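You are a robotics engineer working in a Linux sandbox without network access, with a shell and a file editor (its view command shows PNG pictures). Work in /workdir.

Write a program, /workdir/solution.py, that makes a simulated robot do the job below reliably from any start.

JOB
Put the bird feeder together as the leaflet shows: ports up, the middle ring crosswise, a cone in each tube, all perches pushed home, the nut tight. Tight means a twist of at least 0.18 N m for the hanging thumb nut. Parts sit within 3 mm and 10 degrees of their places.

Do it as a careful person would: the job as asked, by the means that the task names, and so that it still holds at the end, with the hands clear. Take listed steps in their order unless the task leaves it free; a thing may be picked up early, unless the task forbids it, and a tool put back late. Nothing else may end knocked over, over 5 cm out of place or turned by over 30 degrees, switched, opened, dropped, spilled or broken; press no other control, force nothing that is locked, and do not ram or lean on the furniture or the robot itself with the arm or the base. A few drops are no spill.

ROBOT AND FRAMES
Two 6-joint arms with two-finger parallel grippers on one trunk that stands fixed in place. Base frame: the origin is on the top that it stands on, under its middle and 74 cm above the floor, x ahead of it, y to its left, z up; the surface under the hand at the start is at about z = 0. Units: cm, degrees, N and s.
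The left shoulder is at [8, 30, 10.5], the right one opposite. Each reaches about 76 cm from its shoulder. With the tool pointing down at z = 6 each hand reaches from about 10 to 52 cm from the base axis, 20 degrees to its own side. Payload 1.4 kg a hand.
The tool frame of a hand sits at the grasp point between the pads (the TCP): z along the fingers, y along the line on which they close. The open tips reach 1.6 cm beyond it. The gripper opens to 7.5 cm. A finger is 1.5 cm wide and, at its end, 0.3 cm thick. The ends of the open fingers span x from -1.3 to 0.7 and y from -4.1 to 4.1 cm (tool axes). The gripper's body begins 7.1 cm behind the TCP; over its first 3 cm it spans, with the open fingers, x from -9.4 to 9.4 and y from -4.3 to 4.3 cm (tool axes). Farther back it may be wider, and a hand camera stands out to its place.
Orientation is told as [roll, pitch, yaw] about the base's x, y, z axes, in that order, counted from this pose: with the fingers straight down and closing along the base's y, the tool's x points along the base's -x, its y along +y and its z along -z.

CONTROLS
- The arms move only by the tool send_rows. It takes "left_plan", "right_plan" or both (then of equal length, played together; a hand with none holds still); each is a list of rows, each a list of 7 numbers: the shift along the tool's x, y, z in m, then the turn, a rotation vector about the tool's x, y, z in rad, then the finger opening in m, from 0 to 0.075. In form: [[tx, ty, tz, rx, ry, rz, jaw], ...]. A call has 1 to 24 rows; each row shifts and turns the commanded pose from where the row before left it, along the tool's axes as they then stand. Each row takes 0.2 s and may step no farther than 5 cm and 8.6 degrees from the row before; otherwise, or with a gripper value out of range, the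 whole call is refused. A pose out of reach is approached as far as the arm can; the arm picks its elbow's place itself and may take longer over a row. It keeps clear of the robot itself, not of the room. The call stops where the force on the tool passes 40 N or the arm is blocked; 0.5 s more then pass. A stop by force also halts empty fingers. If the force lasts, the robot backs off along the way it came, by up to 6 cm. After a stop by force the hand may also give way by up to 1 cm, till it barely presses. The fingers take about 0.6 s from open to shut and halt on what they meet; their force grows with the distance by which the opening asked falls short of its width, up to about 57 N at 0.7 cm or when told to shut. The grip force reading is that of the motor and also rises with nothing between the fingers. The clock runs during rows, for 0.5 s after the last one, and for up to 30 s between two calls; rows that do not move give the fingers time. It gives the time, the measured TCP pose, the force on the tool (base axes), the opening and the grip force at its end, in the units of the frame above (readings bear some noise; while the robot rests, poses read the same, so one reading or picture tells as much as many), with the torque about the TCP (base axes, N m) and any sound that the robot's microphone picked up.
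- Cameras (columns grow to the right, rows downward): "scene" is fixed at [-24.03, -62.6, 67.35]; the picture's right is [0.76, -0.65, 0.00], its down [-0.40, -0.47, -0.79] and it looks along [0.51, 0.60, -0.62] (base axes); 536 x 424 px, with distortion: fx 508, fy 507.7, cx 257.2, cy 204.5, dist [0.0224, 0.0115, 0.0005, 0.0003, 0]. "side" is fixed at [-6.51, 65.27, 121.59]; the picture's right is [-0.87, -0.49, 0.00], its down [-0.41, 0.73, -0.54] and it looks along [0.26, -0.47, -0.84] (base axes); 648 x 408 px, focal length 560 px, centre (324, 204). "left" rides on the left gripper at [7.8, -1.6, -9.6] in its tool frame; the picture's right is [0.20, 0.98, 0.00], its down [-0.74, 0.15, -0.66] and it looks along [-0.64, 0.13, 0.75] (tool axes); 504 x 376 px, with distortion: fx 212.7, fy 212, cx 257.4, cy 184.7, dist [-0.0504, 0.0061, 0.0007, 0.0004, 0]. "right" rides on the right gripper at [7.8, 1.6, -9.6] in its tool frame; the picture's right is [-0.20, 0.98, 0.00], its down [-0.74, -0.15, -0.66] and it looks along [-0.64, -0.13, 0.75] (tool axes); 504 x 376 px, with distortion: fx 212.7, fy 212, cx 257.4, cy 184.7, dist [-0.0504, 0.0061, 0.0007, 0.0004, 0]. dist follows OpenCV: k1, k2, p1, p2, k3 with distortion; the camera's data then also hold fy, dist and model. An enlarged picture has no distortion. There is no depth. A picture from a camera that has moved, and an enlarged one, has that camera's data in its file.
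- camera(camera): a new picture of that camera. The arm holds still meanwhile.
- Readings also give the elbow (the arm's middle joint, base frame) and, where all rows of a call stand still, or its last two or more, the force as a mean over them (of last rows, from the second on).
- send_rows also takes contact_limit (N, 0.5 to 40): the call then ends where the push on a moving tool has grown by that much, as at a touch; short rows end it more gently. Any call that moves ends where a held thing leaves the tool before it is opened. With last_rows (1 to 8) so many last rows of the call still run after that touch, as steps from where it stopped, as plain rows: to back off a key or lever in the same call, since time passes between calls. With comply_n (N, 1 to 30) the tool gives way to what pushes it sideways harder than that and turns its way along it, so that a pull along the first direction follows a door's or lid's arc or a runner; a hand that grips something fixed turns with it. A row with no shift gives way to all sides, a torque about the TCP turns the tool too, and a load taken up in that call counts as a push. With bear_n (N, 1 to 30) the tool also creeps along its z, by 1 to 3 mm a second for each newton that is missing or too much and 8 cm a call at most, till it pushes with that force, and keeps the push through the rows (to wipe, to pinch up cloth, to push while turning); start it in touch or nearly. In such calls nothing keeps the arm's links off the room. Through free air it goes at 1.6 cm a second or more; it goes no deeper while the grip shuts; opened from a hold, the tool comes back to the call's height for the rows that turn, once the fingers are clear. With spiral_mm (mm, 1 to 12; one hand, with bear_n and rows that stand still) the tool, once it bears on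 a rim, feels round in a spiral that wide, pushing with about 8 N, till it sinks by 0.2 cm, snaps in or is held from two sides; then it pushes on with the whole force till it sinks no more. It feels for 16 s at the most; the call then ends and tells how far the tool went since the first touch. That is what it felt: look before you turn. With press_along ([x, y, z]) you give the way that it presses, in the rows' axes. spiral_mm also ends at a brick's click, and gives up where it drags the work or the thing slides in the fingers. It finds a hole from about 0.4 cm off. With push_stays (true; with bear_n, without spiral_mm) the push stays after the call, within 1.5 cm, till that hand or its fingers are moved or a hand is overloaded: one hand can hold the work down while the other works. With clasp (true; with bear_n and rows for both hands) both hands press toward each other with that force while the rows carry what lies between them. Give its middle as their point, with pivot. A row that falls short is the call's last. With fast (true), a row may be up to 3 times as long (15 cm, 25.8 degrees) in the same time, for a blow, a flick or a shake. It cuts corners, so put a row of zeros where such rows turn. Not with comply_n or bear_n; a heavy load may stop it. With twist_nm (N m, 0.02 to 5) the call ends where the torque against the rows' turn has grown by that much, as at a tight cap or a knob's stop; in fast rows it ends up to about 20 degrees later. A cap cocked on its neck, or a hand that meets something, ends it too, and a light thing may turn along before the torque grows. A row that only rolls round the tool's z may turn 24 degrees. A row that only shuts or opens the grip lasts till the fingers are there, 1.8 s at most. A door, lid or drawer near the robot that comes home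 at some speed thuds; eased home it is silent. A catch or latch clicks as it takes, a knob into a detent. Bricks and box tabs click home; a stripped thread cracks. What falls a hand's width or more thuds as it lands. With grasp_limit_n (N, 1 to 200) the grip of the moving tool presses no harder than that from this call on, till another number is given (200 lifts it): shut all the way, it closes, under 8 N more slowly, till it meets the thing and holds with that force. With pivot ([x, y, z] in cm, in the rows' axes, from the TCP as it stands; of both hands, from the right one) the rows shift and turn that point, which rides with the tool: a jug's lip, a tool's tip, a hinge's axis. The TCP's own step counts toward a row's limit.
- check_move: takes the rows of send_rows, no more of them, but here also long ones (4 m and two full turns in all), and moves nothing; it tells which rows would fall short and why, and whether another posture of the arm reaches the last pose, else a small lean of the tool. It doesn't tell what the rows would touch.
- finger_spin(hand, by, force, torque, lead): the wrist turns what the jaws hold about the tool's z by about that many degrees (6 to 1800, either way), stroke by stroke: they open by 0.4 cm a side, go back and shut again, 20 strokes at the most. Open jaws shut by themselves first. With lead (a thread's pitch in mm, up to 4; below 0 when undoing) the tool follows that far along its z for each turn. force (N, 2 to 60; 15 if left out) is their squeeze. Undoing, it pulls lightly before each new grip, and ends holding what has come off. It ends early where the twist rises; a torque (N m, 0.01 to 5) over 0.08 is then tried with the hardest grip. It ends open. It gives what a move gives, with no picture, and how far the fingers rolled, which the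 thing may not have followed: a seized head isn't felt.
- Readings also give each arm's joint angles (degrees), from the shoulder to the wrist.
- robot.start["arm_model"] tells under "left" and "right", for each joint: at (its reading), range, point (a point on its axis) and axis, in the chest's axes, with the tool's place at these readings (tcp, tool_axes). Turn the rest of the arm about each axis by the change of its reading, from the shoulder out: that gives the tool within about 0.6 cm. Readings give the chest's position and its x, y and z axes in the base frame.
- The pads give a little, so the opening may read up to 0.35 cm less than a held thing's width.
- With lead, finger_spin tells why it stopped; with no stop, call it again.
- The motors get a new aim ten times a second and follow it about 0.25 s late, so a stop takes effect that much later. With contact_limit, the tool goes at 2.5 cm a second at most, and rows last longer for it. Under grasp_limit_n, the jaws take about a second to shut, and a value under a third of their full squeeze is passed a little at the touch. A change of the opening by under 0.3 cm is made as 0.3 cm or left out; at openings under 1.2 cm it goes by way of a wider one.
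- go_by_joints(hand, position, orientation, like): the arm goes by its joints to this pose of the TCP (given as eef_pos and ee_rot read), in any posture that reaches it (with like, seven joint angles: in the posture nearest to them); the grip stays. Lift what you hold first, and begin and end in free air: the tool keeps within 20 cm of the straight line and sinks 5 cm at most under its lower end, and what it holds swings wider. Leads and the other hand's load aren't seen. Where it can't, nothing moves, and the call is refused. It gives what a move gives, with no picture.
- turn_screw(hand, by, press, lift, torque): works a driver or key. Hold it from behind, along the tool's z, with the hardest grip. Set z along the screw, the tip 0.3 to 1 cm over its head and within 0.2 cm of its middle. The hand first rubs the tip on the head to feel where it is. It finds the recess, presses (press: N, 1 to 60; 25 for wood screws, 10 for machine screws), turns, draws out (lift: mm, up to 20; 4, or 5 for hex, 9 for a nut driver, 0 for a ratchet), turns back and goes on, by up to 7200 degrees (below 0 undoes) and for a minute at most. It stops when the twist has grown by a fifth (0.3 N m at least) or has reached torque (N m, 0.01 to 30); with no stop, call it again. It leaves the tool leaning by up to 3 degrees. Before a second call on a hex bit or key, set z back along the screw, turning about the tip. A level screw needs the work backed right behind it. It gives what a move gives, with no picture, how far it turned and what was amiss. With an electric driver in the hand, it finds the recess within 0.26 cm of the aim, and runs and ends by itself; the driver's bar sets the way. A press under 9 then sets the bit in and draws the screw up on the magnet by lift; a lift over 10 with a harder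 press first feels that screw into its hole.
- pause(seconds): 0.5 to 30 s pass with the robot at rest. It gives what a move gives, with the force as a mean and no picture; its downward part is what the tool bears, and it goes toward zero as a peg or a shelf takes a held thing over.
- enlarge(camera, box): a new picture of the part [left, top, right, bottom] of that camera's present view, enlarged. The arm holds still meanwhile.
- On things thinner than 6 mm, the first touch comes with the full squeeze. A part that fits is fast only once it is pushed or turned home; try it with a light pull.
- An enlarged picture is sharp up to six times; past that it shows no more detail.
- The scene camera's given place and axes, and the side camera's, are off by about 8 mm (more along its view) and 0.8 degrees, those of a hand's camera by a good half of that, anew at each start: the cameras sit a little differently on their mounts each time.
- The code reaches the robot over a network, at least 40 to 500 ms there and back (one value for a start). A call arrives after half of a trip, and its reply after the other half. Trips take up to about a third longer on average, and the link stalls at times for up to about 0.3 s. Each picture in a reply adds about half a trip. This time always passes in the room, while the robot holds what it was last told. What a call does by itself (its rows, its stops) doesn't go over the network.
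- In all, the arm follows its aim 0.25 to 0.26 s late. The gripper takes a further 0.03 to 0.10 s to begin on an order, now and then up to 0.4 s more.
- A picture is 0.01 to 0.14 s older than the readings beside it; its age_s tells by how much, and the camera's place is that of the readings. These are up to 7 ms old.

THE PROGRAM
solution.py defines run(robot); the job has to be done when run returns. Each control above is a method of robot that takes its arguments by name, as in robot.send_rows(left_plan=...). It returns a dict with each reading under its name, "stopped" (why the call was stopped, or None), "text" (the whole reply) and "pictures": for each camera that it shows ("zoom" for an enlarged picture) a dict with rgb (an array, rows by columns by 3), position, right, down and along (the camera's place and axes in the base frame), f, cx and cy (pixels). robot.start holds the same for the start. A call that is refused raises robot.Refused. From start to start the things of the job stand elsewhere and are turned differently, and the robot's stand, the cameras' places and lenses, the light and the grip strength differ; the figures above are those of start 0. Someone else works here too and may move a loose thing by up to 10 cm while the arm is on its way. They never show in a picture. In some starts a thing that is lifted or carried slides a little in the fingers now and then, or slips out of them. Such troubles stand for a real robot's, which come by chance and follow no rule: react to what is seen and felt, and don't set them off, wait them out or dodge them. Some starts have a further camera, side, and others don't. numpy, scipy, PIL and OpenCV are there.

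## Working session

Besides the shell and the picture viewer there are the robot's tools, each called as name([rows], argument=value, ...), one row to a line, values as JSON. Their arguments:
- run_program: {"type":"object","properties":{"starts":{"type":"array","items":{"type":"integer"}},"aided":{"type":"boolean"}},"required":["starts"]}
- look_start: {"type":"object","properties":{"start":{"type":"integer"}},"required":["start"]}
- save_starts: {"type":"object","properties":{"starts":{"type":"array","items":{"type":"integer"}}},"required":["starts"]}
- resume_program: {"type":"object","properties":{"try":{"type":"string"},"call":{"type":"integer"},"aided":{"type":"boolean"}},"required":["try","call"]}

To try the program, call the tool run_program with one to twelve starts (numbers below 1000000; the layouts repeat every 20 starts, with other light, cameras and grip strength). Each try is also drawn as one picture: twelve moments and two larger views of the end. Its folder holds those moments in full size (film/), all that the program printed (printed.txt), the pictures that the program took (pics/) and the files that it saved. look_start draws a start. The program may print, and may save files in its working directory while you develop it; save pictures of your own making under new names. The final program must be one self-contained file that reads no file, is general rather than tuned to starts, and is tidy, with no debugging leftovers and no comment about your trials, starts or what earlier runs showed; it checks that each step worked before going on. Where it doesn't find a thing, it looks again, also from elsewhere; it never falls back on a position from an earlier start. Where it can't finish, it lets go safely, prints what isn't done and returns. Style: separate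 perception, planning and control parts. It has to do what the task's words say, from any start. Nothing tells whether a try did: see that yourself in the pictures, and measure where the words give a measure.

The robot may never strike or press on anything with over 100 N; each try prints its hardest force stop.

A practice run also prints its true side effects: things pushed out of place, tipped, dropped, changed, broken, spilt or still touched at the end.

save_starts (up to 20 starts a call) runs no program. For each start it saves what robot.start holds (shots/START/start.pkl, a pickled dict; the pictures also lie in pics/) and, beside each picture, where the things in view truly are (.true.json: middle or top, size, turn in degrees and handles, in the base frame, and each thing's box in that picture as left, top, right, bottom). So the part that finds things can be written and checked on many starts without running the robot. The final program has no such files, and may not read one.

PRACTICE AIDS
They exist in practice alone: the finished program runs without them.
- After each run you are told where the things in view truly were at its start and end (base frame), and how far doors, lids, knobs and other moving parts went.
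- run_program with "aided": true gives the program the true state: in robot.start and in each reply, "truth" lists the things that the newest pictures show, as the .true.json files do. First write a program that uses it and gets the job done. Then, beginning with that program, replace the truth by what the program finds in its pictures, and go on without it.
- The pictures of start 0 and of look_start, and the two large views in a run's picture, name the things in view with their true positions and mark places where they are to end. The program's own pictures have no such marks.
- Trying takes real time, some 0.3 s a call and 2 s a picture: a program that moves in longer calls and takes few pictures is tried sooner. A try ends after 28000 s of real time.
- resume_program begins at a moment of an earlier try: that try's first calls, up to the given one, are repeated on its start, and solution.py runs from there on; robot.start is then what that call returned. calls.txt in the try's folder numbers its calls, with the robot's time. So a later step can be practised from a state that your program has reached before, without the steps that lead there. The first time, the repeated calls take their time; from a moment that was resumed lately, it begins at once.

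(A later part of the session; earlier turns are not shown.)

```bash
cd /workdir; cat src/17_parts.py src/60_arm.py
```

```text
# ======================================================================================
# The parts of the kit and the hand
# ======================================================================================

SOCKET_HEIGHT, SOCKET_MOUTH, SOCKET_DEPTH = 0.93, 4.3, 1.45
PERCH_LENGTH = 6.4
PERCH_HOME = SOCKET_DEPTH - 0.17        # a perch that is seen this deep is home
PERCH_PUSH = 25                         # N
ROD_TOP, ROD_SHOULDER, BOSS_TOP, DISH_RADIUS = 24.7, 20.93, 2.0, 7.08
NUT_START, NUT_SEAT = 23.85, 23.2      # where the thread takes the nut, and where it ends up
RECESS = 0.6                            # how deep a tube sits in a ring
TRAY_FLOOR, TRAY_RIM = 0.4, 1.0
OPEN = 7.5


@dataclass(eq=False)
class Kind:
    """A sort of part. Its frame has z along its axis and the origin in the middle of its foot."""
    name: str
    shape: Shape
    colour: tuple                       # least and most (hue, saturation, value)
    proof: float                        # the share of its edges that has to show for it to be there
    width: float = 0.0                  # where the fingers take it
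    grip: float = 0.0                   # height of the finger tips over its foot
    bite: float = 0.0                   # how far they reach past its axis
    squeeze: float = 25                 # N
    tilts: tuple = (57.5,)              # of the hand that brings it down the rod
    bore: float = 0.0                   # height over its foot at which its hole begins
    press: float = 1.5                  # N with which it is set on its seat
    rise: float = 0.2                   # how high over its seat it may stand when it is let go
    period: int = 1                     # turned by so many degrees about its axis, it looks the same
    rests: tuple = (np.eye(4),)         # the ways in which it may lie on a level, the usual one first

    @property
    def height(self):
        return self.shape.faces[..., 2].max()

    @property
    def radius(self):
        return self.shape.faces[..., 1].max()

    @property
    def middle(self):
        return self.height / 2 * Z

    @property
    def span(self):
        return max(self.radius, self.height / 2)

    @cached_property
    def points(self):
        return np.r_[self.shape.sample(int(2 * self.shape.areas.sum())), self.shape.marks[::12]]

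    def joined(self, other, pose, **changes):
        """What it becomes with another part fitted in that pose."""
        return replace(self, shape=self.shape.joined(other.shape, pose), **changes)


def ring_shape():
    ring = Shape(lathe([(2.64, 0), (2.85, 0), (2.85, 3), (2.64, 3), (2.64, 2.4), (2.2, 2.4),
                        (2.2, 0.6), (2.64, 0.6), (2.64, 0)]),
                 square_bar([(0.44, 0.6), (0.79, 0.6), (0.79, 2.4), (0.44, 2.4), (0.44, 0.6)]))
    side = Shape(square_bar([(0.67, 2.7), (0.67, 4.27), (0, 4.27)]) - SOCKET_HEIGHT * X, spacing=0.06)
    side = side.joined(Shape(lathe([(0.42, 4.28), (0, 4.28)], 20) - SOCKET_HEIGHT * X,
                             lathe([(1, 2.92), (0, 2.92)], 20) * [0.47, 0.77, 1] - 2.27 * X))
    return ring.joined(side, turn(Y, 90)).joined(side, turn(Z, 180) @ turn(Y, 90))


def socket_pose(side, depth):
    """A perch that is so deep in a ring's socket (side 0 or 180), in the ring's frame."""
    return turn(Z, side) @ shift((SOCKET_MOUTH - depth, 0, SOCKET_HEIGHT)) @ turn(Y, 90)


def on_side(length, height, lean=90):
    """The pose of a part that lies on its side with its middle so high over the origin."""
    return shift(height * Z) @ turn(Y, lean) @ shift(-length / 2 * Z)


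GREEN = (115, 0.26, 0.05), (179, 1, 0.62)
BASE = Kind("base", Shape(
    lathe([(0, 0), (6.5, 0), (DISH_RADIUS, 1.6), (6.77, 1.6), (6.27, 0.4), (2.84, 0.4),
           (2.84, BOSS_TOP), (2.5, BOSS_TOP), (2.5, 2.47), (0, 2.47)], 40),
    square_bar([(0.38, 2.47), (0.38, ROD_SHOULDER), (0.2, 21.72)]), spacing=0.2).joined(Shape(
        lathe([(0.29, 21.3), (0.29, 24.56), (0.18, ROD_TOP), (0, ROD_TOP)], 16), spacing=0.07)),
    GREEN, 0.3, period=90)
PERCH = Kind("perch", Shape(lathe([(0, 0), (0.29, 0), (0.4, 0.11), (0.4, PERCH_LENGTH - 0.11),
                                   (0.29, PERCH_LENGTH), (0, PERCH_LENGTH)], 16)),
             ((20, 0.1, 0.48), (70, 0.6, 1)), 0.58, width=0.8, squeeze=200,
             rests=(on_side(PERCH_LENGTH, 1.6), on_side(PERCH_LENGTH, 0.4)))
PERCH_END = Shape(lathe([(0.4, PERCH_LENGTH - 0.4), (0.4, PERCH_LENGTH - 0.11), (0.29, PERCH_LENGTH),
                         (0, PERCH_LENGTH)], 16), spacing=0.04)
PERCH_FLANKS = PERCH.shape.only(np.abs(PERCH.shape.marks[:, 2] - PERCH_LENGTH + 0.8) < 0.65)
PERCH_STUB = PERCH.shape.only(PERCH.shape.marks[:, 2] > SOCKET_DEPTH + 0.2)
RING = Kind("ring", ring_shape(), ((80, 0.2, 0.05), GREEN[1]), 0.33, width=5.7, grip=1.95,
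            bore=RECESS, press=12, period=180)
HALF_RING = RING.joined(PERCH, socket_pose(180, SOCKET_DEPTH), period=360)
FULL_RING = HALF_RING.joined(PERCH, socket_pose(0, SOCKET_DEPTH), period=180)
RINGS = (RING, HALF_RING, FULL_RING)    # with no perch, with one, with both
CONE = Kind("cone", Shape(lathe([(0.61, 0), (1.5, 0), (1.5, 0.22), (0.94, 1.1), (0.94, 2.6),
                                 (0.61, 2.6), (0.61, 0)])),
            ((42, 0.44, 0.45), (68, 1, 1)), 0.45, width=1.9, grip=1.85, squeeze=20,
            rests=(np.eye(4), on_side(2.6, 1.22, 103)))
TUBE = Kind("tube", Shape(lathe([(2.22, 0), (2.49, 0), (2.49, 3.8), (2.22, 3.8), (2.22, 0)])),
            ((0, 0, 0), (360, 1, 1)), 0.29, width=5.0, grip=2.5, squeeze=15, tilts=(60,), rise=0.47,
            rests=(np.eye(4), on_side(3.8, 2.5)))
ROOF = Kind("roof", Shape(lathe([(0.6, RECESS), (2.64, RECESS), (2.64, 0), (6.26, 0), (6.26, 0.2), (1.2, 2),
                                 (1.2, 3.6), (0.6, 3.6), (0.6, RECESS)], 40), spacing=0.3),
            ((3, 0.38, 0.2), (27, 1, 1)), 0.45, width=2.4, grip=2.3, squeeze=30, tilts=(40, 47, 54),
            bore=RECESS, press=14, rise=0.47)
WASHER = Kind("washer", Shape(lathe([(0.35, 0), (1.08, 0), (1.1, 0.02), (1.1, 0.78), (1.08, 0.8), (0.35, 0.8),
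                                     (0.35, 0)], 24), spacing=0.1),
              ((0, 0, 0), (360, 0.4, 0.33)), 0.45, width=2.15, grip=0.15, squeeze=12, tilts=(38, 45), rise=0.6)
NUT = Kind("nut", Shape(lathe([(0.33, 0), (0.72, 0), (0.72, 0.4), (1.3, 0.4), (1.3, 1.6),
                               (0.33, 1.6), (0.33, 0)]), spacing=0.15),
           ((35, 0.41, 0.15), (85, 1, 1)), 0.35, width=2.7, grip=0.35, bite=0.45, tilts=(45, 60, 70, 80),
           rise=0.4, rests=(np.eye(4), on_side(1.6, 1.31)))
LOOP = Shape(loft([[((0.88 + 0.13 * np.cos(b)) * np.cos(a), 0.13 * np.sin(b), 2.17 + (1.08 + 0.13 * np.cos(b)) * np.sin(a))
                    for b in np.radians(range(0, 360, 36))] for a in np.radians(range(-20, 201, 20))]))

# All loose parts, the plainest to see first.
KIT = [ROOF] + 3 * [RING] + 3 * [CONE] + 6 * [PERCH] + [NUT, WASHER] + 3 * [TUBE]

# The leaflet: what goes on the rod, the height of its foot there, and how it is turned.
LEAFLET = [step for tier in range(3) for step in ((FULL_RING, 2.0 + 5.6 * tier, 90 * tier),
                                                  (CONE, 4.4 + 5.6 * tier, 0),
                                                  (TUBE, 4.4 + 5.6 * tier, 0))]
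LEAFLET += [(ROOF, 18.8, 0), (WASHER, 22.4, 0), (NUT, NUT_START, 0)]


def pieces_of(kind):
    """The parts of the kit that such a thing is made of."""
    return [RING] + RINGS.index(kind) * [PERCH] if kind in RINGS else [kind]


@dataclass(eq=False)
class Part:
    kind: Kind
    pose: np.ndarray                    # in the room, or in the hand that carries it
    carrier: object = None
    origin: np.ndarray = None           # where it was last picked up,
    taken_by: np.ndarray = None         # and where the hand was then

    @property
    def place(self):
        return self.pose if self.carrier is None else self.carrier.place @ self.pose

    @place.setter
    def place(self, place):
        self.pose = place if self.carrier is None else inverse(self.carrier.place) @ place

    @property
    def middle(self):
        return transform(self.place, self.kind.middle)

    @property
    def points(self):
        return transform(self.place, self.kind.points)

    @property
    def rest(self):
        """The way in which it lay when it was picked up."""
        return min(self.kind.rests, key=lambda rest: abs(rest[2, 2] - self.origin[2, 2]))

    def reset_in_hand(self):
        """Takes it to sit as it was grasped, midway between the fingers."""
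        pose = inverse(self.taken_by) @ self.origin
        self.pose = shift(-transform(pose, self.kind.middle)[1] * Y) @ pose

    def surroundings(self, margin):
        """Points that lie about so far round its body."""
        points = self.kind.points - self.kind.middle
        points = points[norm(points[:, :2], axis=1) < self.kind.radius + 2]
        return transform(self.place, self.kind.middle + points + margin * unit(points))


class Scene:
    """What is known of the room."""

    def __init__(self, arms, base):
        self.arms, self.base = arms, base
        self.parts = [base]
        self.mounted = []               # the parts on the rod, with their seats in the base's frame
        self.unchecked = None           # one more, that has been left there and not been looked at yet
        self.rise = 0.0                 # how high the top tube stands over its seat, with all that is on it
        self.forks = []                 # the poses of the pairs of forks in which perches lie or lay
        self.trays = []                 # the corners of each, anticlockwise
        self.leaflet = None             # points on its board, once that is found
        self.fixtures = None            # points on all that stands about and is no part

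    @property
    def lost(self):
        """How many parts of each kind there are whose places aren't known."""
        return Counter(KIT) - Counter(piece for part in self.mounted + self.parts for piece in pieces_of(part.kind))

    def lose(self, part):
        self.parts = [other for other in self.parts if other is not part]

    def pile(self, kind, seat, rise):
        """Notes a part on the rod, which is seen so high over its seat. The base's shape takes it in."""
        self.mounted, self.unchecked, stack = self.mounted + [Part(kind, seat)], None, BASE
        self.rise = self.rise if kind is NUT else np.clip(rise, 0, 0.33)
        top_ring = max(part.pose[2, 3] for part in self.mounted if part.kind is FULL_RING)
        for part in self.mounted:
            raised = part.kind in (TUBE, ROOF, WASHER) and part.pose[2, 3] > top_ring
            stack = stack.joined(part.kind, shift(raised * self.rise * Z) @ part.pose, period=180)
        self.base.kind = stack

    def held_by(self, arm):
        return next((part for part in self.parts if part.carrier is arm), None)

    def inside_trays(self, points):
        """How far each point is inside a tray's outline."""
        depth = np.full(len(points), -99.0)
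        for corners in self.trays:
            inward = unit(np.roll(corners, -1, 0) - corners)[:, ::-1] * [-1, 1]
            depth = np.maximum(depth, (points[:, :2] @ inward.T - np.sum(corners * inward, 1)).min(1))
        return depth

    def level(self, points):
        return TRAY_FLOOR * (self.inside_trays(points) > 0)

    def rested(self, kind, pose):
        """The nearest pose in which such a part lies still."""
        middle = transform(pose, kind.middle)
        spot, options = middle * (1, 1, 0) + self.level(middle[None]) * Z, []
        for rest in kind.rests:
            along = 0 if abs(rest[2, 2]) > 0.99 else 2
            options.append(shift(spot) @ turn(Z, heading(pose[:3, along]) - heading(rest[:3, along])) @ rest)
        return min(options, key=lambda option: norm(option[:3, 2:] - pose[:3, 2:]))

    def note_fixtures(self):
        """Gathers points on the leaflet, on the trays' rims and on the perches' forks."""
        rims = [np.linspace((*a, TRAY_RIM - 0.1), (*b, TRAY_RIM - 0.1), 60)
                for corners in self.trays for a, b in zip(corners, np.roll(corners, 1, 0))]
        filled = [shift(part.middle) @ turn(Z, heading(part.place[:3, 2]))
                  for part in self.parts if part.kind is PERCH and part.middle[2] > 1.5]
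        self.forks = filled + [old for old in self.forks if all(norm((old - new)[:3, 3]) > 2 for new in filled)]
        prongs = list(itertools.product((-2.6, -2.2, 2.2, 2.6), (-0.65, 0.65), (-0.9, -0.1)))
        self.fixtures = np.concatenate([self.leaflet] + rims + [transform(pose, prongs) for pose in self.forks])

    def vacant(self, point, room):
        """Whether the point is that far from all known parts, and not under the leaflet."""
        for part in self.parts:
            x, y, z = transform(inverse(part.place), point) - part.kind.middle
            outside = max(np.hypot(x, y) - part.kind.radius, abs(z) - part.kind.height / 2)
            if min(outside, norm(part.points - point, axis=1).min() - 0.5) < room:
                return False
        return norm((self.leaflet - point)[:, :2], axis=1).min() > room + 1.5


FINGER = blocks([(-9.5, 0.6, 0.53, 2.39, -6.15), (-9.5, 0.6, 0.45, 2.39, -5.0),
                 (-5.25, 0.6, 0.33, 1.66, -3.15), (-3.15, 0.58, 0.18, 0.8, -1.0),
                 (-0.68, 0.56, 0.0, 0.34, 1.58)])
FINGERS = {1: Shape(FINGER, spacing=0.15), -1: Shape(FINGER[:, ::-1] * [1, -1, 1], spacing=0.15)}
FINGER_TIPS = 1.3 * Z
FINGER_GREY = 64
PALM_EDGE = np.array([-9.4, 0, -6.2])
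PALM = Shape(blocks([(-4.4, -4.4, 0, 0, -20), (-7.3, -1.5, -2.9, 2.9, -20), (-9.4, 0.7, -4.3, 4.3, -9),
                     (-9.4, 0.7, -4.3, 4.3, -6.2), (-4.4, -4.4, 0, 0, -6.2)]))


def hand_shapes(tool, opening):
    """The (shape, pose) that make up a hand."""
    return [(finger, tool @ shift(side * opening / 2 * Y)) for side, finger in FINGERS.items()] + [
        (PALM, tool)]



# ======================================================================================
# Control: the arms
# ======================================================================================

MAX_ROWS = 24
FRICTION_LAG = np.radians([0.1, 0.1, 0.07, 0.25, 0.28, 0.3])
NO_PUSH = np.zeros(3), np.eye(4)
PACE = np.array([40, 40, 35, 30, 25, 25])                       # cm of way that a radian counts for


def eased(count):
    """Fractions of a move that start and end gently."""
    t = np.arange(1, count + 1) / count
    return t if count < 4 else 0.5 * t + 0.25 * (1 - np.cos(np.pi * t))


def take_picture(robot, camera, box):
    """A camera's view, or that box of it enlarged."""
    reply = robot.camera(camera=camera) if box is None else robot.enlarge(camera=camera, box=box)
    DEV.last = reply  # DEV
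    return View(reply["pictures"][camera if box is None else "zoom"])


def play(paths, rest=0, **options):
    """Leads each arm through its true joint angles, then rests; tells if a wanted touch ended it."""
    aims = {arm: arm.aims_for(path, 3 if options.get("fast") else 1) for arm, path in paths.items()}
    count = max(map(len, aims.values())) - 1 + rest
    aims = {arm: poses + poses[-1:] * (count + 1 - len(poses)) for arm, poses in aims.items()}
    lead = next(iter(aims))
    for first in range(0, count, MAX_ROWS):
        legs = {arm: poses[first:first + MAX_ROWS + 1] for arm, poses in aims.items()}
        plans = {arm.name + "_plan": arm.rows_for(leg) for arm, leg in legs.items()}
        try:
            reply = lead.robot.send_rows(**plans, **options)
        except lead.robot.Refused as refusal:
            for arm in legs:
                arm.q_goal = arm.q
            raise Trouble(f"a move was refused: {refusal}") from refusal
        lead.read(reply)
        lead.partner.read(reply)
        stop = reply["stopped"] or ("out of reach" if "out of reach" in reply["text"] else None)
        for arm, leg in legs.items():
            arm.aim = leg[-1]
            if reply["stopped"] or f"{arm.name} hand out of reach" in reply["text"]:
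                arm.halted(leg, reply["text"])
        DEV.move(lead, plans, options, reply)  # DEV
        if stop and "twist_nm" in options and ("torque" in stop or "twist" in stop):
            return True
        for arm in (lead, lead.partner):
            if stop and f"({arm.name} hand): the held thing left" in stop and arm.jaw < OPEN:
                arm.set_jaw(OPEN)
        if stop:
            raise Trouble(f"the {lead.name} arm was stopped: {stop}")
    return False


class Arm:
    """Moves one arm in true poses, by way of what its motors have to read for them."""

    def __init__(self, robot, name):
        start = robot.start
        self.robot, self.name = robot, name
        self.motors = Chain(start["arm_model"][name], start["chest position"])
        self.chain = copy.copy(self.motors)
        self.offsets = np.zeros(6)
        self.partner = None
        self.read(start)
        self.aim = self.told            # the commanded pose, as the motors tell poses
        self.home = self.q_goal = self.q
        self.lead = np.zeros(6)         # how far the command runs ahead, against friction
        self.push = NO_PUSH             # the force that it exerts, and where on the tool
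        self.jaw = OPEN
        self.lens = View(start["pictures"][name])
        self.greys = []                 # the colours in which its camera has shown the fingers
        self.camera = self.mount = inverse(self.told) @ self.lens.pose

    def read(self, reply):
        angles = Rotation.from_euler("xyz", reply[self.name + "_ee_rot"], degrees=True)
        self.told = make_pose(angles.as_matrix(), reply[self.name + "_eef_pos"]) @ FINGERS_DOWN
        self.q_told = np.radians(reply[self.name + "_joint angles"])[JOINTS]
        self.q_told = self.joints_for(self.told)
        self.width = reply[self.name + "_gripper_width"]
        self.force = np.array(reply.get(self.name + "_mean force", reply[self.name + "_force"]))
        self.torque = np.array(reply[self.name + "_wrist_torque"])

    def joints_for(self, told):
        q = self.motors.solve(told, self.q_told)
        return self.q_told if q is None else q

    def true_joints(self, q_told):
        return q_told + self.offsets + self.motors.sag(q_told)

    def told_for(self, q):
        return self.motors.forward(q - self.offsets - self.motors.sag(q - self.offsets))

    @property
    def q(self):
        return self.true_joints(self.q_told)

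    @property
    def place(self):
        return self.chain.forward(self.q)

    @property
    def goal(self):
        return self.chain.forward(self.q_goal)

    @property
    def calibrated(self):
        return self.offsets.any()

    @property
    def foot(self):
        return self.chain.points[0]

    @property
    def opening(self):
        return max(self.width, self.jaw)

    @property
    def lag(self):
        """How far something keeps the hand from its goal."""
        return self.place[:3, 3] - self.goal[:3, 3]

    def grips(self, part):
        return self.jaw == 0 and -0.45 < self.width - part.kind.width < 0.35

    def adopt(self, offsets, camera, foot):
        """Takes on a calibration."""
        self.q_goal = self.q_goal + offsets - self.offsets
        self.offsets, self.camera = offsets, camera
        self.chain = copy.copy(self.motors)
        self.chain.low, self.chain.high = self.motors.low + offsets, self.motors.high + offsets
        self.chain.move(shift(foot))

    def prospect(self, tool, opening=OPEN):
        """The view, without a picture of its own, that the camera would have from that pose."""
        view = copy.copy(self.lens)
        view.pose, view.blinds = tool @ self.camera, hand_shapes(tool, opening)
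        return view

    def look(self, points=None):
        """A picture of the hand's camera, enlarged to frame the points if there are any."""
        view = take_picture(self.robot, self.name, None if points is None else self.prospect(self.place).frame(points))
        view.q, view.hand, view.width = self.q_told, self.name, self.width
        self.locate(view)
        view.blinds += hand_shapes(self.partner.place, self.partner.width)
        if points is None:
            self.greys.append(view.finger_colour)
        view.gain = FINGER_GREY / np.median(self.greys, axis=0)
        DEV.view(self, view, DEV.last)  # DEV
        return view

    def locate(self, view):
        tool = self.chain.forward(self.true_joints(view.q))
        view.pose, view.blinds = tool @ self.camera, hand_shapes(tool, view.width)

    def aims_for(self, path, stride):
        """The commanded poses, from the present one on, that lead through the joint angles."""
        aims, before, (force, rider) = [self.aim], self.q, self.push
        for q in path:
            share = np.clip((q - before) / np.radians(0.1), -1, 1)
            self.lead = self.lead * (1 - np.abs(share)) + FRICTION_LAG * share
            self.q_goal = before = q
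            q = np.clip(q + self.lead + self.chain.strain(q, force, rider), self.chain.low + 0.02, self.chain.high - 0.02)
            step = difference(self.told_for(q), aims[-1])
            pieces = int(max(norm(step[:3]) / 4.8, norm(step[3:]) / np.radians(8.3)) / stride) + 1
            aims += [nudged(aims[-1], step * (k + 1) / pieces) for k in range(pieces)]
        return aims

    def rows_for(self, aims):
        steps = [inverse(a) @ b for a, b in zip(aims, aims[1:])]
        return [np.r_[step[:3, 3] / 100, rotation_vector(step[:3, :3]), self.jaw / 100].round(9).tolist()
                for step in steps]

    def halted(self, leg, text):
        """Finds the commanded pose again after a stop on the way through these aims."""
        self.aim, self.q_goal = self.told, self.q
        self.lead, self.push = np.zeros(6), NO_PUSH
        if "on the row's line" in text:
            line = [nudged(a, t * difference(b, a)) for a, b in zip(leg, leg[1:])
                    for t in np.linspace(0, 1, 20)]
            self.aim = min(line, key=lambda aim: norm(difference(aim, self.told) / doubt(1, 10)))

    def sweep(self, waypoints, speed=22, rest=1):
        """Goes by the joints through the waypoints, at about that many cm a second."""
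        path, q = [], self.q_goal
        for goal in waypoints:
            way = np.abs((goal - q) * PACE).max()
            path += [q + (goal - q) * t for t in eased(int(way / (0.2 * speed)) + 1)]
            q = goal
        return play({self: path}, rest)

    def path_through(self, poses):
        q, path = self.q_goal, []
        for pose in poses:
            solved = self.chain.solve(pose, q)
            q = q if solved is None else solved
            path.append(q)
        return path

    def line(self, goal, speed=8, rest=0, **options):
        """Goes straight to a pose, at about that many cm a second."""
        start, step = self.goal, difference(goal, self.goal)
        count = int(max(norm(step[:3]), 20 * norm(step[3:])) / (0.2 * speed)) + 1
        return play({self: self.path_through(nudged(start, step * t) for t in eased(count))}, rest, **options)

    def swing(self, spot, degrees, speed=35, **options):
        """Goes round the vertical through the spot, at about that many degrees a second."""
        start = shift(-spot) @ self.goal
        poses = [shift(spot) @ turn(Z, degrees * t) @ start for t in eased(int(abs(degrees) / (0.2 * speed)) + 1)]
        return play({self: self.path_through(poses)}, **options)

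    def anchor(self):
        """In free air the hand rests near its commanded pose; takes that up anew, and says so, if it doesn't."""
        astray = norm(difference(self.aim, self.told) / doubt(1.5, 3)) > 1
        if astray:
            print("   ASTRAY", DEV.calls, self.name, difference(self.aim, self.told) / doubt(1, 1))  # DEV
            self.aim, self.q_goal, self.lead = self.told, self.q, np.zeros(6)
        return astray

    def trim(self):
        """After a move through free air: learns from how far the arm has ended off its goal."""
        miss = difference(self.told, self.told_for(self.q_goal))
        if self.anchor():
            return np.inf
        self.aim = nudged(self.aim, miss * np.repeat([0.4, 0.2], 3))
        return norm(miss[:3])

    def settle(self, goal, within=0.15, tries=3):
        """Goes straight to a pose in free air, and again while it ends too far off."""
        free = self.force[2]
        for _ in range(tries):
            self.line(goal, 6)
            if self.force[2] > free + 13 and self.lag[2] > 0.35:
                raise Trouble(f"the {self.name} hand has come down on something")
            if self.trim() < within:
                break

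    def touch_down(self, goal):
        """Comes down to a pose in small steps, or till something bears the hand."""
        self.line(shift(0.8 * Z) @ goal, 5)
        free = self.force[2]
        for height in (0.5, 0.25, 0.05, -0.1):
            self.line(shift(height * Z) @ goal)
            print("   down", height, round(self.force[2] - free, 1), self.lag)  # DEV
            if self.force[2] > free + 6:
                break

    @contextmanager
    def backing_out(self):
        """Takes the hand straight back to where it is now if there is trouble."""
        start = self.goal
        try:
            yield
        except Trouble:
            self.push = self.partner.push = NO_PUSH
            with suppress(Trouble):
                self.line(start, 4)
            raise

    def exert(self, force, point):
        """From the next move on, the hand pushes with that force at that point."""
        self.push = force, shift(transform(inverse(self.goal), point))

    def strength(self, way, point):
        """The most force that it can exert that way at the point, as its command may lead only so far."""
        strain = self.chain.strain(self.q_goal, way, shift(transform(inverse(self.goal), point)))
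        lead = difference(self.chain.forward(self.q_goal + strain), self.goal)
        return min(10.5 / norm(lead[:3]), np.radians(22.5) / norm(lead[3:]))

    def bear_down(self, forces, point):
        """Presses down at the point with one of the forces after the other."""
        for force in forces:
            self.exert(-force * Z, point)
            play({self: [self.q_goal]})

    def set_jaw(self, opening, **options):
        self.jaw = min(OPEN, opening)
        return play({self: []}, 1, **options)
```

```bash
cd /workdir; cat src/40_find.py; cat dev/offline.py; cat dev/t76.py; cat dev/t70.py; cat dev/at.py; cat dev/ed.py; df -h /workdir | tail -1; du -sh runs
```

```text
# ======================================================================================
# Perception: finding the things
# ======================================================================================

CELL = 0.25
TABLE = np.dstack([*np.mgrid[4:62:CELL, -76:76:CELL], np.zeros((232, 608))])
TEAL = (135, 0.07, 0.45), (212, 0.38, 1)
STANDING = doubt([0.5, 0.5, 0.15], [1, 1, 8])
RESTING = doubt([0.5, 0.5, 0.25], [0.3, 0.3, 6])
UPRIGHT = doubt([0.5, 0.5, 0.25], 0.3)
IN_HAND = doubt([0.3, 0.1, 0.3], [3, 6, 5])
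PITCHES = (0, -3, 3, -6, 6, -9, 9, -13, 13)


def coloured(view, colour):
    """1 for each pixel of that colour, else 0."""
    return np.float32(cv2.inRange(view.hsv, *map(np.float32, colour)) > 0)


def colour_map(views, colour, height):
    """For each cell of the table, the share of the views that show the colour at that height."""
    cells, votes, weights = TABLE + height * Z, 0, 0
    for view in views:
        pixels, rays = view.project(cells), view.eye - cells
        weight = read_pixels(view.free, pixels) * (-rays @ view.pose[:3, 2] > 1)
        weight *= np.maximum(rays[..., 2], 0) / norm(rays, axis=2) ** 3 * view.focal[0] ** 2
        votes, weights = votes + weight * read_pixels(coloured(view, colour), pixels), weights + weight
    return np.float32(votes / (weights + 2))


def spot_dish(views):
    """Roughly where the base stands, by its wide green dish; None if no view shows it."""
    window = round(1.4 * DISH_RADIUS / CELL)
    share = cv2.blur(colour_map(views, BASE.colour, 1.2), (window, window))
    share[(TABLE[..., 0] < 12) | (TABLE[..., 0] > 52) | (np.abs(TABLE[..., 1]) > 45)] = 0
    print("dish", share.max())  # DEV
    return TABLE.reshape(-1, 3)[share.argmax()] if share.max() > 0.45 else None


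def find_trays(views):
    """The corners of each tray, anticlockwise."""
    teal = np.uint8(colour_map(views, TEAL, TRAY_RIM - 0.2) > 0.5)
    teal = cv2.morphologyEx(teal, cv2.MORPH_CLOSE, np.ones((3, 3)))
    trays = []
    for outline in cv2.findContours(teal.T.copy(), cv2.RETR_EXTERNAL, cv2.CHAIN_APPROX_SIMPLE)[0]:
        if cv2.contourArea(outline) * CELL ** 2 > 300:
            trays.append(TABLE[0, 0, :2] + CELL * cv2.boxPoints(cv2.minAreaRect(outline)))
    return trays


def colour_spots(kind, views):
    """Places where something of the kind's colour and size lies, the likeliest first."""
    share = colour_map(views, kind.colour, TRAY_FLOOR + transform(kind.rests[0], kind.middle)[2])
    wider = round((2 * kind.radius + 1.5) / CELL)
    share = cv2.morphologyEx(share, cv2.MORPH_TOPHAT, np.ones((wider, wider)))
    share = cv2.GaussianBlur(share, (0, 0), 0.5 * kind.span / CELL)
    peaks = (share == cv2.dilate(share, np.ones((9, 9)))) & (share > 0.25 * kind.radius / kind.span)
    return TABLE[peaks][np.argsort(-share[peaks])]


def best_views(views, point, count):
    """The views that show the point in most detail."""
    showing = [view for view in views if unhidden(point[None], view, view.blinds)[0]]
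    return sorted(showing, key=lambda view: norm(point - view.eye) / view.focal[0])[:count]


def ways_to_lie(kind, rests, spot):
    return [shift(spot) @ turn(Z, yaw) @ rest for rest in rests
            for yaw in range(0, kind.period if rest[2, 2] == 1 else 180 if kind in (PERCH, TUBE) else 360, 10)]


def match_near(kind, rests, spot, views, radius):
    """How well the views show such a part lying within radius of the spot, and its pose."""
    step = np.clip(kind.radius / 6, 0.2, 0.3)
    return best_match(kind.shape, ways_to_lie(kind, rests, spot), views, lattice(X, Y, radius, step), 0.6 * step)


def loop_score(pose, views):
    """How well the views show the wire loop on a nut in that pose."""
    whole = NUT.shape.joined(LOOP)
    loop = whole.only(whole.marks[:, 2] > NUT.height + 0.5)
    return best_match(loop, [pose @ turn(Z, roll) for roll in range(0, 180, 10)], views, cube(0.1, 0.1), 0.05)[0]


def find_loose_nut(spot, views):
    """A guess, from close views, at the way in which the nut lies near the spot."""
    matches = [best_match(NUT.shape, [pose], views, slab(1.8, 0.15), 0.1) for pose in ways_to_lie(NUT, NUT.rests, spot)]
    guesses = [Guess(NUT.shape, pose, RESTING) for _, pose in sorted(matches, key=lambda match: -match[0])[:8]]
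    for guess in guesses:
        fit([guess], views)
    best = max(guesses, key=lambda guess: guess.support)
    flipped = Guess(NUT.shape, best.pose @ shift(2 * Z) @ turn(X, 180), RESTING)
    fit([flipped], views)
    print("   resting", [(round(heading(g.pose[:3, 2])) if abs(g.pose[2, 2]) < 0.9 else "up", round(float(g.support), 2), round(float(loop_score(g.pose, views)), 2)) for g in (best, flipped)])  # DEV
    return max(best, flipped, key=lambda guess: guess.support + loop_score(guess.pose, views))


def tint(kind, pose, views):
    """The share of such a part's surface that has its colour in the views."""
    points, shares = transform(pose, kind.shape.sample(300)), [np.zeros(1)]
    for view in views:
        pixels = view.project(points[unhidden(points, view, [*view.blinds, (kind.shape, pose)])])
        if len(pixels):
            shares.append(read_pixels(coloured(view, kind.colour), pixels[None])[0])
    return np.concatenate(shares).mean()


def seek(kind, rests, views, scene, count):
    """Guesses at so many parts of the kind, apart from the known parts, the best first."""
    if kind is TUBE:
        spots, radius = TABLE[::24, ::24].reshape(-1, 3), 3.2
        spots = spots[scene.inside_trays(spots) > (-1 if len(rests) == 1 else -20)]
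    else:
        spots, radius = colour_spots(kind, views)[:count + 8], 1
    matches = [match_near(kind, rests, spot, best_views(views, spot + Z, 4), radius)
               for spot in spots + scene.level(spots)[:, None] * Z if scene.vacant(spot + Z, -radius)]
    found = []
    for _, pose in sorted(matches, key=lambda match: -match[0]):
        middle = transform(pose, kind.middle)
        apart = all(norm(transform(other.pose, kind.middle) - middle) > 1.5 * kind.radius for other in found)
        if len(found) < count + 2 and apart and scene.vacant(middle, 0.5 * kind.radius):
            found.append(Guess(kind.shape, pose, STANDING))
            fit(found[-1:], best_views(views, middle, 5))
    tints = {guess: tint(kind, guess.pose, best_views(views, guess.pose[:3, 3] + Z, 5)) for guess in found}
    found.sort(key=lambda guess: -guess.support - 0.5 * tints[guess])
    print("  seek", kind.name, " ".join("%.2f/%.2f(%.1f %.1f %.2f)" % (g.support, tints[g], *transform(g.pose, kind.middle)) for g in found))  # DEV
    unusual = {guess: abs(guess.pose[2, 2] - kind.rests[0][2, 2]) > 0.5 for guess in found}
    return [guess for guess in found if guess.support > kind.proof + 0.1 * unusual[guess] and tints[guess] > 0.2][:count]


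def has_perch(pose, side, views):
    """Whether the views show a perch in that socket of a ring in that pose."""
    poses = [pose @ turn(Z, yaw) @ socket_pose(side, SOCKET_DEPTH) for yaw in range(-8, 9, 2)]
    score, place = best_match(PERCH_STUB, poses, views, cube(0.2, 0.1), 0.07)
    print("   perch?", round(score, 2), round(tint(PERCH, place, views), 2))  # DEV
    return score > 0.3 and score + tint(PERCH, place, views) > 0.5


def identify(kind, pose, views):
    """The part that was found in that pose: for a ring, with the perches that it has."""
    if kind is not RING:
        return Part(kind, pose)
    sides = [side for side in (180, 0) if has_perch(pose, side, best_views(views, pose[:3, 3] + Z, 5))]
    return Part(RINGS[len(sides)], pose @ turn(Z, 180 * (sides == [0])))


def find_leaflet(spots):
    """Points all over the upright board that most of the high spots lie on; None without one."""
    spots = spots[(spots[:, 2] > 3) & (spots[:, 2] < 35) & (spots[:, 0] > 35) & (spots[:, 0] < 75)]
    chance, best = np.random.default_rng(0), spots[:0]
    for _ in range(300 * (len(spots) > 60)):
        a, b, c = chance.choice(spots, 3, replace=False)
        normal = unit(np.cross(b - a, c - a))
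        if abs(normal[0]) > 0.6:
            best = max(best, spots[np.abs((spots - a) @ normal) < 0.7], key=len)
    if len(best) < 60:
        return None
    normal = np.linalg.svd(best - best.mean(0), full_matrices=False)[2][2]
    across = unit(np.cross(Z, normal))
    up = np.cross(normal, across)
    foot = best.mean(0) - up * best.mean(0)[2] / up[2]
    left, right = np.percentile((best - foot) @ across, [2, 98])
    print("leaflet", len(spots), len(best), foot, up, left, right)  # DEV
    return np.array([foot + a * across + b * up
                     for a in np.arange(left - 6, right + 7, 1.5) for b in np.arange(0, 36, 1.5)])


def find_base(views, lean):
    """The pose of the base, free to lean by about so many degrees."""
    spot = spot_dish(views)
    if spot is not None:
        views = list(dict.fromkeys(best_views(views, spot + Z, 5) + best_views(views, spot + 22 * Z, 4)))
        guess = Guess(BASE.shape, match_near(BASE, BASE.rests, spot, views, 2)[1], doubt(1, [lean, lean, 8]))
        fit([guess], views, 0.4)
        print("  base", guess.pose[:3, 3], round(guess.support, 2))  # DEV
        if guess.support > BASE.proof:
            return guess.pose
    raise Trouble("the hands' views don't show the base")


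def table_tilt(scene):
    """The change of frame that brings the parts, as they were seen, to lie on the level table."""
    middles = np.array([part.middle for part in scene.parts])
    rise = [part.middle[2] - transform(scene.rested(part.kind, part.pose), part.kind.middle)[2]
            for part in scene.parts]
    rows = np.c_[middles[:, :2], np.ones(len(rise))]
    slope = np.linalg.solve(rows.T @ rows + np.diag([10, 10, 0]), rows.T @ rise)
    print("level", np.degrees(slope[:2]), slope[2].round(2), rise - rows @ slope)  # DEV
    return nudged(np.eye(4), np.array([0, 0, -slope[2], -slope[1], slope[0], 0]))


def spins(part, angles):
    """The part's pose, and the same turned about the vertical by these angles where that shows."""
    angles = angles if part.kind.period > 1 or abs(part.place[2, 2]) < 0.9 else ()
    return [shift(part.middle) @ turn(Z, angle) @ shift(-part.middle) @ part.place for angle in (0, *angles)]


def find_lying(part, views):
    """A guess at a part that lies about where it was seen before."""
    _, pose = best_match(part.kind.shape, spins(part, (-10, -5, 5, 10)), views, slab(1.5, 0.12), 0.08, 0.1)
    guess = Guess(part.kind.shape, pose, RESTING)
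    fit([guess], views, 0.1)
    print("   lying", part.kind.name, difference(guess.pose, part.place) / doubt(1, 1), "%.2f/%.2f" % (guess.support, tint(part.kind, guess.pose, views)))  # DEV
    return guess


def find_stack(base, views, radius=1.5, angle=0):
    """A guess at the base with what is on it, shifted and turned by so much at most."""
    shape = base.kind.shape
    guess = Guess(shape, best_match(shape, [base.place], views, slab(radius, 0.14), 0.09, 0.1)[1], UPRIGHT)
    fit([guess], views, 0.12)
    if base.kind is not BASE:
        perches = shape.only((norm(shape.marks[:, :2], axis=1) > 3) & (np.abs(shape.marks[:, 2] - 9) < 7))
        poses = [guess.pose @ turn(Z, yaw) for yaw in sorted(range(-angle, angle + 1), key=abs)]
        guess.pose = best_match(perches, poses, views, lattice(X, Y, 0.1, 0.1), 0.08, 0.15)[1]
        fit([guess], views, 0.08)
    print("   stack", difference(guess.pose, base.place) / doubt(1, 1), "%.2f" % guess.support)  # DEV
    return guess


def pitched(part, pitch):
    """The pose of a held part if it has turned by that angle between the fingers."""
    pivot = part.carrier.place @ shift(FINGER_TIPS)
    return pivot @ turn(Y, pitch) @ inverse(pivot) @ part.place


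def held_matches(part, view):
    """(score, pose) for each pitch that a part may have taken in the fingers, by its own hand's view."""
    tool, matches = part.carrier.place, []
    offsets = lattice(tool[:3, 0], tool[:3, 2], 1.0, 0.1)
    for pitch in PITCHES:
        poses = [pitched(part, pitch) @ turn(Z, spin) for spin in ((0, -4, 4, -8, 8) if part.kind.period > 1 else (0,))]
        score, pose = best_match(part.kind.shape, poses, [view], offsets, 0.07, 0.25)
        matches.append((score * (1 - 0.04 * abs(pitch) ** 0.5), pose))
    return sorted(matches, key=lambda match: -match[0])


def find_held(part, view):
    guess = Guess(part.kind.shape, held_matches(part, view)[0][1], IN_HAND, part.carrier.place[:3, :3])
    fit([guess], [view], 0.1)
    print("   held", part.kind.name, difference(inverse(part.carrier.place) @ guess.pose, part.pose) / doubt(1, 1), "%.2f/%.2f" % (guess.support, tint(part.kind, guess.pose, [view])), part.carrier.width)  # DEV
    return guess


def sight_axes(point, view):
    """Three axes, of which the first runs along the line of sight to the point."""
    return np.linalg.svd((point - view.eye)[None])[2].T


def relate(part, target, own_view, other_view, skew=None, loose=True, height=0.0):
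    """Sees a held part and its target, near that height on it, in the views of the two hands.

    The two arms' reckonings differ by a small skew, which may be known from the look before; the target
    is told in that of the part's arm. A loose part may have slid in the fingers.
    Returns the guesses at both, and the skew.
    """
    shape, offsets = part.kind.shape, cube(1.2, 0.12)
    if target.carrier:
        rough = fine = target.kind.shape
        target_pose = held_matches(target, other_view)[0][1]
    else:
        rough, fine = (target.kind.shape.focused(height, spread) for spread in (3, 1))
        across = unit(np.cross(Z, target.middle - other_view.eye))
        _, target_pose = best_match(rough, [target.place], [other_view], lattice(across, Z / 4, 1.2, 0.1), 0.07, 0.4)
    agreement, options = scan(rough, target_pose, [own_view], -offsets, 0.07, [(shape, part.place)]), []
    agreement -= 0.1 * np.sum(offsets ** 2, 1) if skew is None else 0.5 * np.sum((offsets - skew) ** 2, 1)
    for score, pose in held_matches(part, own_view) if loose else [(0, part.place)]:
        scores = score + agreement + scan(shape, pose, [other_view], offsets, 0.07)
        options.append((scores.max(), offsets[scores.argmax()], pose))
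    _, offset, pose = max(options, key=lambda option: option[0])
    other_view.move(shift(-offset))
    guesses = [Guess(shape, pose, doubt([0.2, 0.04, 0.04], [0.5, 1.3, 1.3]) * (1 if loose else 0.3),
                     sight_axes(pose[:3, 3], own_view)),
               Guess(fine, shift(-offset) @ target_pose, doubt(0.3, 1 if target.carrier else 0.4))]
    fit(guesses, [own_view, other_view], 0.08, [SURE, doubt(0.3, 0.4)])
    print("      relate", offset, round(_, 2), np.array([g.support for g in guesses]), difference(guesses[0].pose, part.place) / doubt(1, 1))  # DEV
    return *guesses, offset


def perch_depth(ring, side, view):
    """How deep a perch is in the ring's socket, by a view from its side; 0 if none is to be seen."""
    whole, poses = ring.kind.shape, [pitched(ring, pitch) for pitch in PITCHES]
    guess = Guess(whole, best_match(whole, poses, [view], cube(1, 0.14), 0.08, 0.1)[1], doubt(0.3, 2))
    fit([guess], [view], 0.1)
    mouth = guess.pose @ socket_pose(side, 0)
    sight = unit(transform(inverse(mouth), view.eye) * (1, 1, 0))
    leans = [mouth @ turn(sight, lean) @ shift(-SOCKET_DEPTH * Z) for lean in np.arange(-7, 7.1, 0.5)]
    asides = np.outer(np.arange(-0.15, 0.16, 0.03), mouth[:3, :3] @ np.cross(sight, Z))
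    score, home = best_match(PERCH_STUB, leans, [view], asides, 0.05)
    outs = np.arange(-0.3, 1.3, 0.04)
    ends = sum(scan(shape, home, [view], np.outer(outs, home[:3, 2]), 0.045) for shape in (PERCH_END, PERCH_FLANKS))
    print("   depth", round(guess.support, 2), round(score, 2), round(SOCKET_DEPTH - outs[ends.argmax()], 2))  # DEV
    return SOCKET_DEPTH - outs[ends.argmax()] if score > 0.33 else 0


def find_threaded(part, base, views):
    """A guess at a part that may be anywhere on the rod above its present pose."""
    for view in views:
        view.move(base.place @ inverse(find_stack(base, [view]).pose))
    rise = np.arange(-0.3, ROD_TOP - part.place[2, 3], 0.15)
    offsets = (lattice(X, Y, 0.3, 0.15) + rise[:, None, None] * Z).reshape(-1, 3)
    leans = [shift(part.middle) @ turn(direction(azimuth), lean) @ shift(-part.middle) @ part.place
             for azimuth in range(0, 360, 45) for lean in (7, 15)]
    _, pose = best_match(part.kind.shape, spins(part, (-5, 5)) + leans, views, offsets, 0.08, 0.25)
    guesses = [Guess(part.kind.shape, pose, doubt(0.2, 3)), Guess(base.kind.shape, base.place, SURE)]
    fit(guesses, views, 0.1, [doubt(0.2, 0.3)] * len(views))
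    e = inverse(part.place) @ guesses[0].pose; print("   seated", e[:3, 3], np.degrees(e[:2, 2]), round(heading(e[:3, 0])), np.array([g.support for g in guesses]))  # DEV
    return guesses[0]


def is_seated(kind, error):
    """Whether a part that is seen that far off its seat is in its place."""
    return (norm(transform(error, kind.middle)[:2]) < 0.42 and error[2, 3] < kind.rise
            and angle_between(error[:3, 2], Z) < (5 if kind in (TUBE, ROOF) else 8)
            and abs(wrapped(heading(error[:3, 0]), kind.period)) < 30)


def find_screwed_nut(spot, base, views):
    """A guess at the nut on the rod's thread near the spot, and how high it stands over its seat."""
    nut = Guess(NUT.shape, best_match(NUT.shape, [shift(spot)], views, cube(1.2, 0.12), 0.07, 0.1)[1], doubt(0.3, 2))
    top = base.kind.shape.only(np.abs(base.kind.shape.marks[:, 2] - NUT_SEAT + 2) < 2.4)
    foot = make_pose(base.place[:3, :3], nut.pose[:3, 3] - (NUT_SEAT + 0.3) * Z)
    stack = Guess(top, best_match(top, [foot], views, cube(0.9, 0.1) * (0.3, 0.3, 1), 0.07)[1], doubt(0.3, 0.5))
    fit([nut, stack], views, 0.1)
    gap = (inverse(stack.pose) @ nut.pose)[2, 3] - NUT_SEAT
    print("   nut", nut.pose[:3, 3], np.degrees(nut.pose[:2, 2]), round(nut.support, 2), round(stack.support, 2), "gap %.2f" % gap)  # DEV
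    return nut, gap


def match_base(base, view, radius, step):
    return best_match(base.kind.shape, [base.place], [view], lattice(X, Y, radius, step), 0.15)


def base_shift(base, view):
    """Where the view shows the base, if that is plainly not where it was; else None."""
    (near, _), (far, pose) = match_base(base, view, 2, 0.25), match_base(base, view, 12, 0.3)
    DEV.notes.append(("shift", DEV.calls, view.hand, near, far, pose[:3, 3] - base.place[:3, 3]))  # DEV
    return pose if far > 1.3 * near + 0.05 else None

import glob,pickle,sys,time
def load(upto='99'):
    g={'__name__':'sol'}
    import types
    m=types.ModuleType('sol'); sys.modules['sol']=m
    for f in sorted(glob.glob('/workdir/src/*.py')):
        if f.split('/')[-1][:2]<=upto: exec(compile(open(f).read(),f,'exec'),m.__dict__)
    exec(compile(open('/workdir/dev/devlog.py').read(),'devlog','exec'),m.__dict__)
    return {k:v for k,v in m.__dict__.items() if not k.startswith('__')}
globals().update(load())
np.set_printoptions(precision=2,suppress=True,linewidth=200)
class Obj: pass
def load_run(run):
    if '/' not in run: run=sorted(glob.glob(f'/workdir/runs/{run}*'))[0]
    L=pickle.load(open(run+'/log.pkl','rb')); V=[]
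    for d in L['views']:
        v=View.__new__(View); v.__dict__.update(d); v.blinds=[]; v._ridges={}; V.append(v)
        if v.rgb.ndim<3: v.rgb=cv2.imdecode(v.rgb,1)
        for p,w in d.get('hands',[]): v.blinds+=hand_shapes(p,w)
    L['views']=V; A={}
    for d in L['arms']:
        a=Obj(); a.__dict__.update(d)
        for k in('chain','motors'): c=Chain.__new__(Chain); c.__dict__.update(d[k]); setattr(a,k,c)
        A[a.name]=a
    L['arms']=A
    return L
def sheet(ims,cols,out='/workdir/dev/m.png',labels=None,flip=True):
    h=max(i.shape[0] for i in ims); w=max(i.shape[1] for i in ims); W=np.zeros((h*((len(ims)+cols-1)//cols),w*cols,3),np.uint8)
    for k,i in enumerate(ims):
        W[h*(k//cols):h*(k//cols)+i.shape[0],w*(k%cols):w*(k%cols)+i.shape[1]]=i[::-1,::-1] if flip else i
        if labels: cv2.putText(W,str(labels[k]),(w*(k%cols)+3,h*(k//cols)+13),0,.45,(255,0,0),1,cv2.LINE_AA)
    cv2.imwrite(out,W[...,::-1])

def overlay(view,px,su,scale=1,crop=None):
    im=view.rgb; o=np.zeros(2)
    if crop and len(px):
        c=(px.min(0)+px.max(0))/2; half=max((px.max(0)-px.min(0)).max()/2*1.15,20); o=c-half; scale=crop/(2*half)
        im=cv2.warpAffine(im,np.array([[scale,0,-o[0]*scale],[0,scale,-o[1]*scale]]),(crop,crop),flags=cv2.INTER_CUBIC)
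    else: im=cv2.warpAffine(im,np.array([[scale,0,0],[0,scale,0.]]),(int(im.shape[1]*scale),int(im.shape[0]*scale)),flags=cv2.INTER_LINEAR)
    for p,s in zip((px-o)*scale,su): cv2.circle(im,tuple(int(x) for x in p*16),12,(255,255,255) if s>.4 else (255,0,0),-1,cv2.LINE_AA,4)
    return im
def fit_images(rec,V,**k): return [overlay(V[i],px,su,**k) for i,_,px,su in rec['views']]
def rectify(v,T,a,b,ra,rb,o=np.zeros(3),s=50):
    A,B=np.meshgrid(np.arange(ra[0],ra[1],1/s),np.arange(rb[0],rb[1],1/s))
    im=read_pixels(v.rgb,v.project(transform(T,o+A[...,None]*a+B[...,None]*b))); im=np.uint8(255*(im/255.)**.6)
    for k in range(int(np.ceil(ra[0])),int(ra[1])+1):
        for m in range(int(np.ceil(rb[0])),int(rb[1])+1): cv2.circle(im,(int((k-ra[0])*s),int((m-rb[0])*s)),1,(255,0,0) if k and m else (0,255,0),-1)
        cv2.putText(im,str(k),(int((k-ra[0])*s),10),0,.35,(255,0,0),1)
    for m in range(int(np.ceil(rb[0])),int(rb[1])+1): cv2.putText(im,str(m),(0,int((m-rb[0])*s)),0,.35,(255,0,0),1)
    return im
def load_check(run,call):
    import io,zlib,base64
    L=pickle.load(open(glob.glob(f'/workdir/runs/{run}*')[0]+'/log.pkl','rb')); G=sys.modules['sol'].__dict__
    class U(pickle.Unpickler):
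        def persistent_load(u,k): return None if k=='robot' else G[k]
    return U(io.BytesIO(zlib.decompress(base64.b64decode(L['checks'][call][1])))).load()
from offline import *
import re
def survey(run):
    c=int(re.search(r'== call (\d+) step1 ',open(f'/workdir/runs/{run}/dev.txt').read()).group(1))
    import os
    f=f'/workdir/runs/{run}/survey.pkl'
    if not os.path.exists(f):
        L=pickle.load(open(f'/workdir/runs/{run}/log.pkl','rb'))
        pickle.dump(dict(views=[v for v in L['views'] if v['call']<=c and v['h']!='fixed' and v['focal'][0]<230],check=L['checks'][c]),open(f,'wb'))
    L=pickle.load(open(f,'rb')); import io,zlib,base64; G=sys.modules['sol'].__dict__
    class U(pickle.Unpickler):
        def persistent_load(u,k): return None if k=='robot' else G[k]
    job=U(io.BytesIO(zlib.decompress(base64.b64decode(L['check'][1])))).load(); V=[]
    for d in L['views']:
        v=View.__new__(View); v.__dict__.update(d); v._ridges={}; v.rgb=cv2.imdecode(v.rgb,1)
        arm=[a for a in job.arms if a.name==v.hand][0]; arm.locate(v); V.append(v)
    return job,V
def ortho(views,h):
    cells=np.dstack([*np.mgrid[8:58:.125,-60:66:.125],np.full((400,1008),h)]); im=0; W=0
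    for v in views:
        px,rays=v.project(cells),v.eye-cells
        w=read_pixels(v.free,px)*(-rays@v.pose[:3,2]>1)*(np.maximum(rays[...,2],0)/norm(rays,axis=2)**3*900)**3
        im=im+w[...,None]*read_pixels(v.rgb,px); W=W+w
    return np.uint8(im/(W[...,None]+1e-9))
if __name__=='__main__':
    ims=[]
    for run in sys.argv[1:]:
        job,V=survey(run); im=ortho(V,.9)
        for t in job.scene.trays:
            cv2.polylines(im,[np.int32((t-(8,-60))[:,::-1]/.125)],True,(255,0,0),1); print(run,norm(t-np.roll(t,1,0),axis=1)[:2])
        ims.append(im)
    sheet(ims,1)
from offline import *
import re
def ck(run,label):
    c=[int(m.group(1)) for m in re.finditer(r'== call (\d+) '+label+' ',open(f'/workdir/runs/{run}/dev.txt').read())]
    if not c: return None
    job=load_check(run,c[0]); sc=job.scene
    if not hasattr(sc,'forks'):
        sc.unchecked,sc.rise,sc.forks=None,0,[]; sc.mounted=[Part(k,shift(h*Z)@turn(Z,a)) for (k,h,a),_ in zip(LEAFLET,sc.mounted)]; sc.note_fixtures()
    return job
if __name__=='__main__':
  for s in sys.argv[1:]:
    run=f'027_start{s}'; job=ck(run,'step2'); sc=job.scene; t=time.time()
    out=[]
    for part in sc.parts:
        if part.kind in(PERCH,NUT):
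            best=[]
            for arm in job.arms:
                sp=Space(arm,sc,without=[part],partner=[])
                best.append(max(ease_of(sp,tool,part.kind)*l for l,tool in top_grasps(part)))
            out.append('%s %.2f/%.2f'%(part.kind.name[0],*best))
    print(s,' '.join(out),round(time.time()-t))
    for kind,h in((FULL_RING,2),(ROOF,18.8),(WASHER,22.4)):
        seat=shift(h*Z); ways=threading_ways(sc,kind,sc.base.place@seat)
        for arm in job.arms:
            w=[w for w in ways if w[1] is arm]
            if not w: print('  none',kind.name,arm.name); continue
            _,_,grasp,yaw=w[0]; foot=sc.base.place[:3,3]
            tools=[shift(foot+z*Z)@turn(Z,yaw)@grasp for z in np.linspace(ROD_TOP+2.5,h,5)]; postures=[arm.chain.reach(t) for t in tools]
            def liking(eye):
                return (0.4 + 0.6 * abs(unit((eye - foot) * (1, 1, 0)) @ tools[0][:3, 1]) ** 2 - abs(eye[2] - ROD_TOP + 4) / 60 - max(0, 20 - norm((eye - foot)[:2])) / 15)
            for marks in (foot + np.r_[np.linspace(0 * Z, (ROD_TOP + 3) * Z, 12), ROD_TOP * Z + lattice(X, Y, 1.5, 1.5)],):
                q=lookout(Space(arm.partner,sc,partner=postures),marks,(20,32),liking)
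                if q is None: print('  NO LOOKOUT',kind.name,arm.name)
"at.py cols size RUN:call[-call] ...: the last fit made at each of these calls"
from offline import *
size=int(sys.argv[2]); ims=[];lab=[]; C={}
for spec in sys.argv[3:]:
    run,calls=spec.split(':'); run=run.replace('_','_start')
    if run not in C: C={run:load_run(run)}
    L=C[run]
    for c in calls.split(','):
        a,b=map(int,(c+'-'+c).split('-')[:2])
        for r in {r['call']:r for r in L['fits'] if a<=r['call']<=b}.values():
            for i,_,px,su in r['views']:
                if i is not None: v=L['views'][i]; ims.append(overlay(v,px,su,scale=size/v.rgb.shape[1])); lab.append(f"{run[9:]} c{v.call} {v.h[0]} "+' '.join('%.2f'%x for x in r['support']))
print(len(ims)); sheet(ims[:24],int(sys.argv[1]),labels=lab)
def sub(path,a,b,n=1):
    import glob; path=glob.glob('/workdir/src/'+path+'*')[0] if '/' not in path else path
    s=open(path).read(); assert a in s,(path,a); open(path,'w').write(s.replace(a,b,n))
def between(path,a,b,new):
    import glob; path=glob.glob('/workdir/src/'+path+'*')[0] if '/' not in path else path
    s=open(path).read(); i=s.index(a); j=s.index(b,i) if b else len(s); open(path,'w').write(s[:i]+new+s[j:])
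/dev/vda        252G   18G   64G  22% /
16G	runs
```

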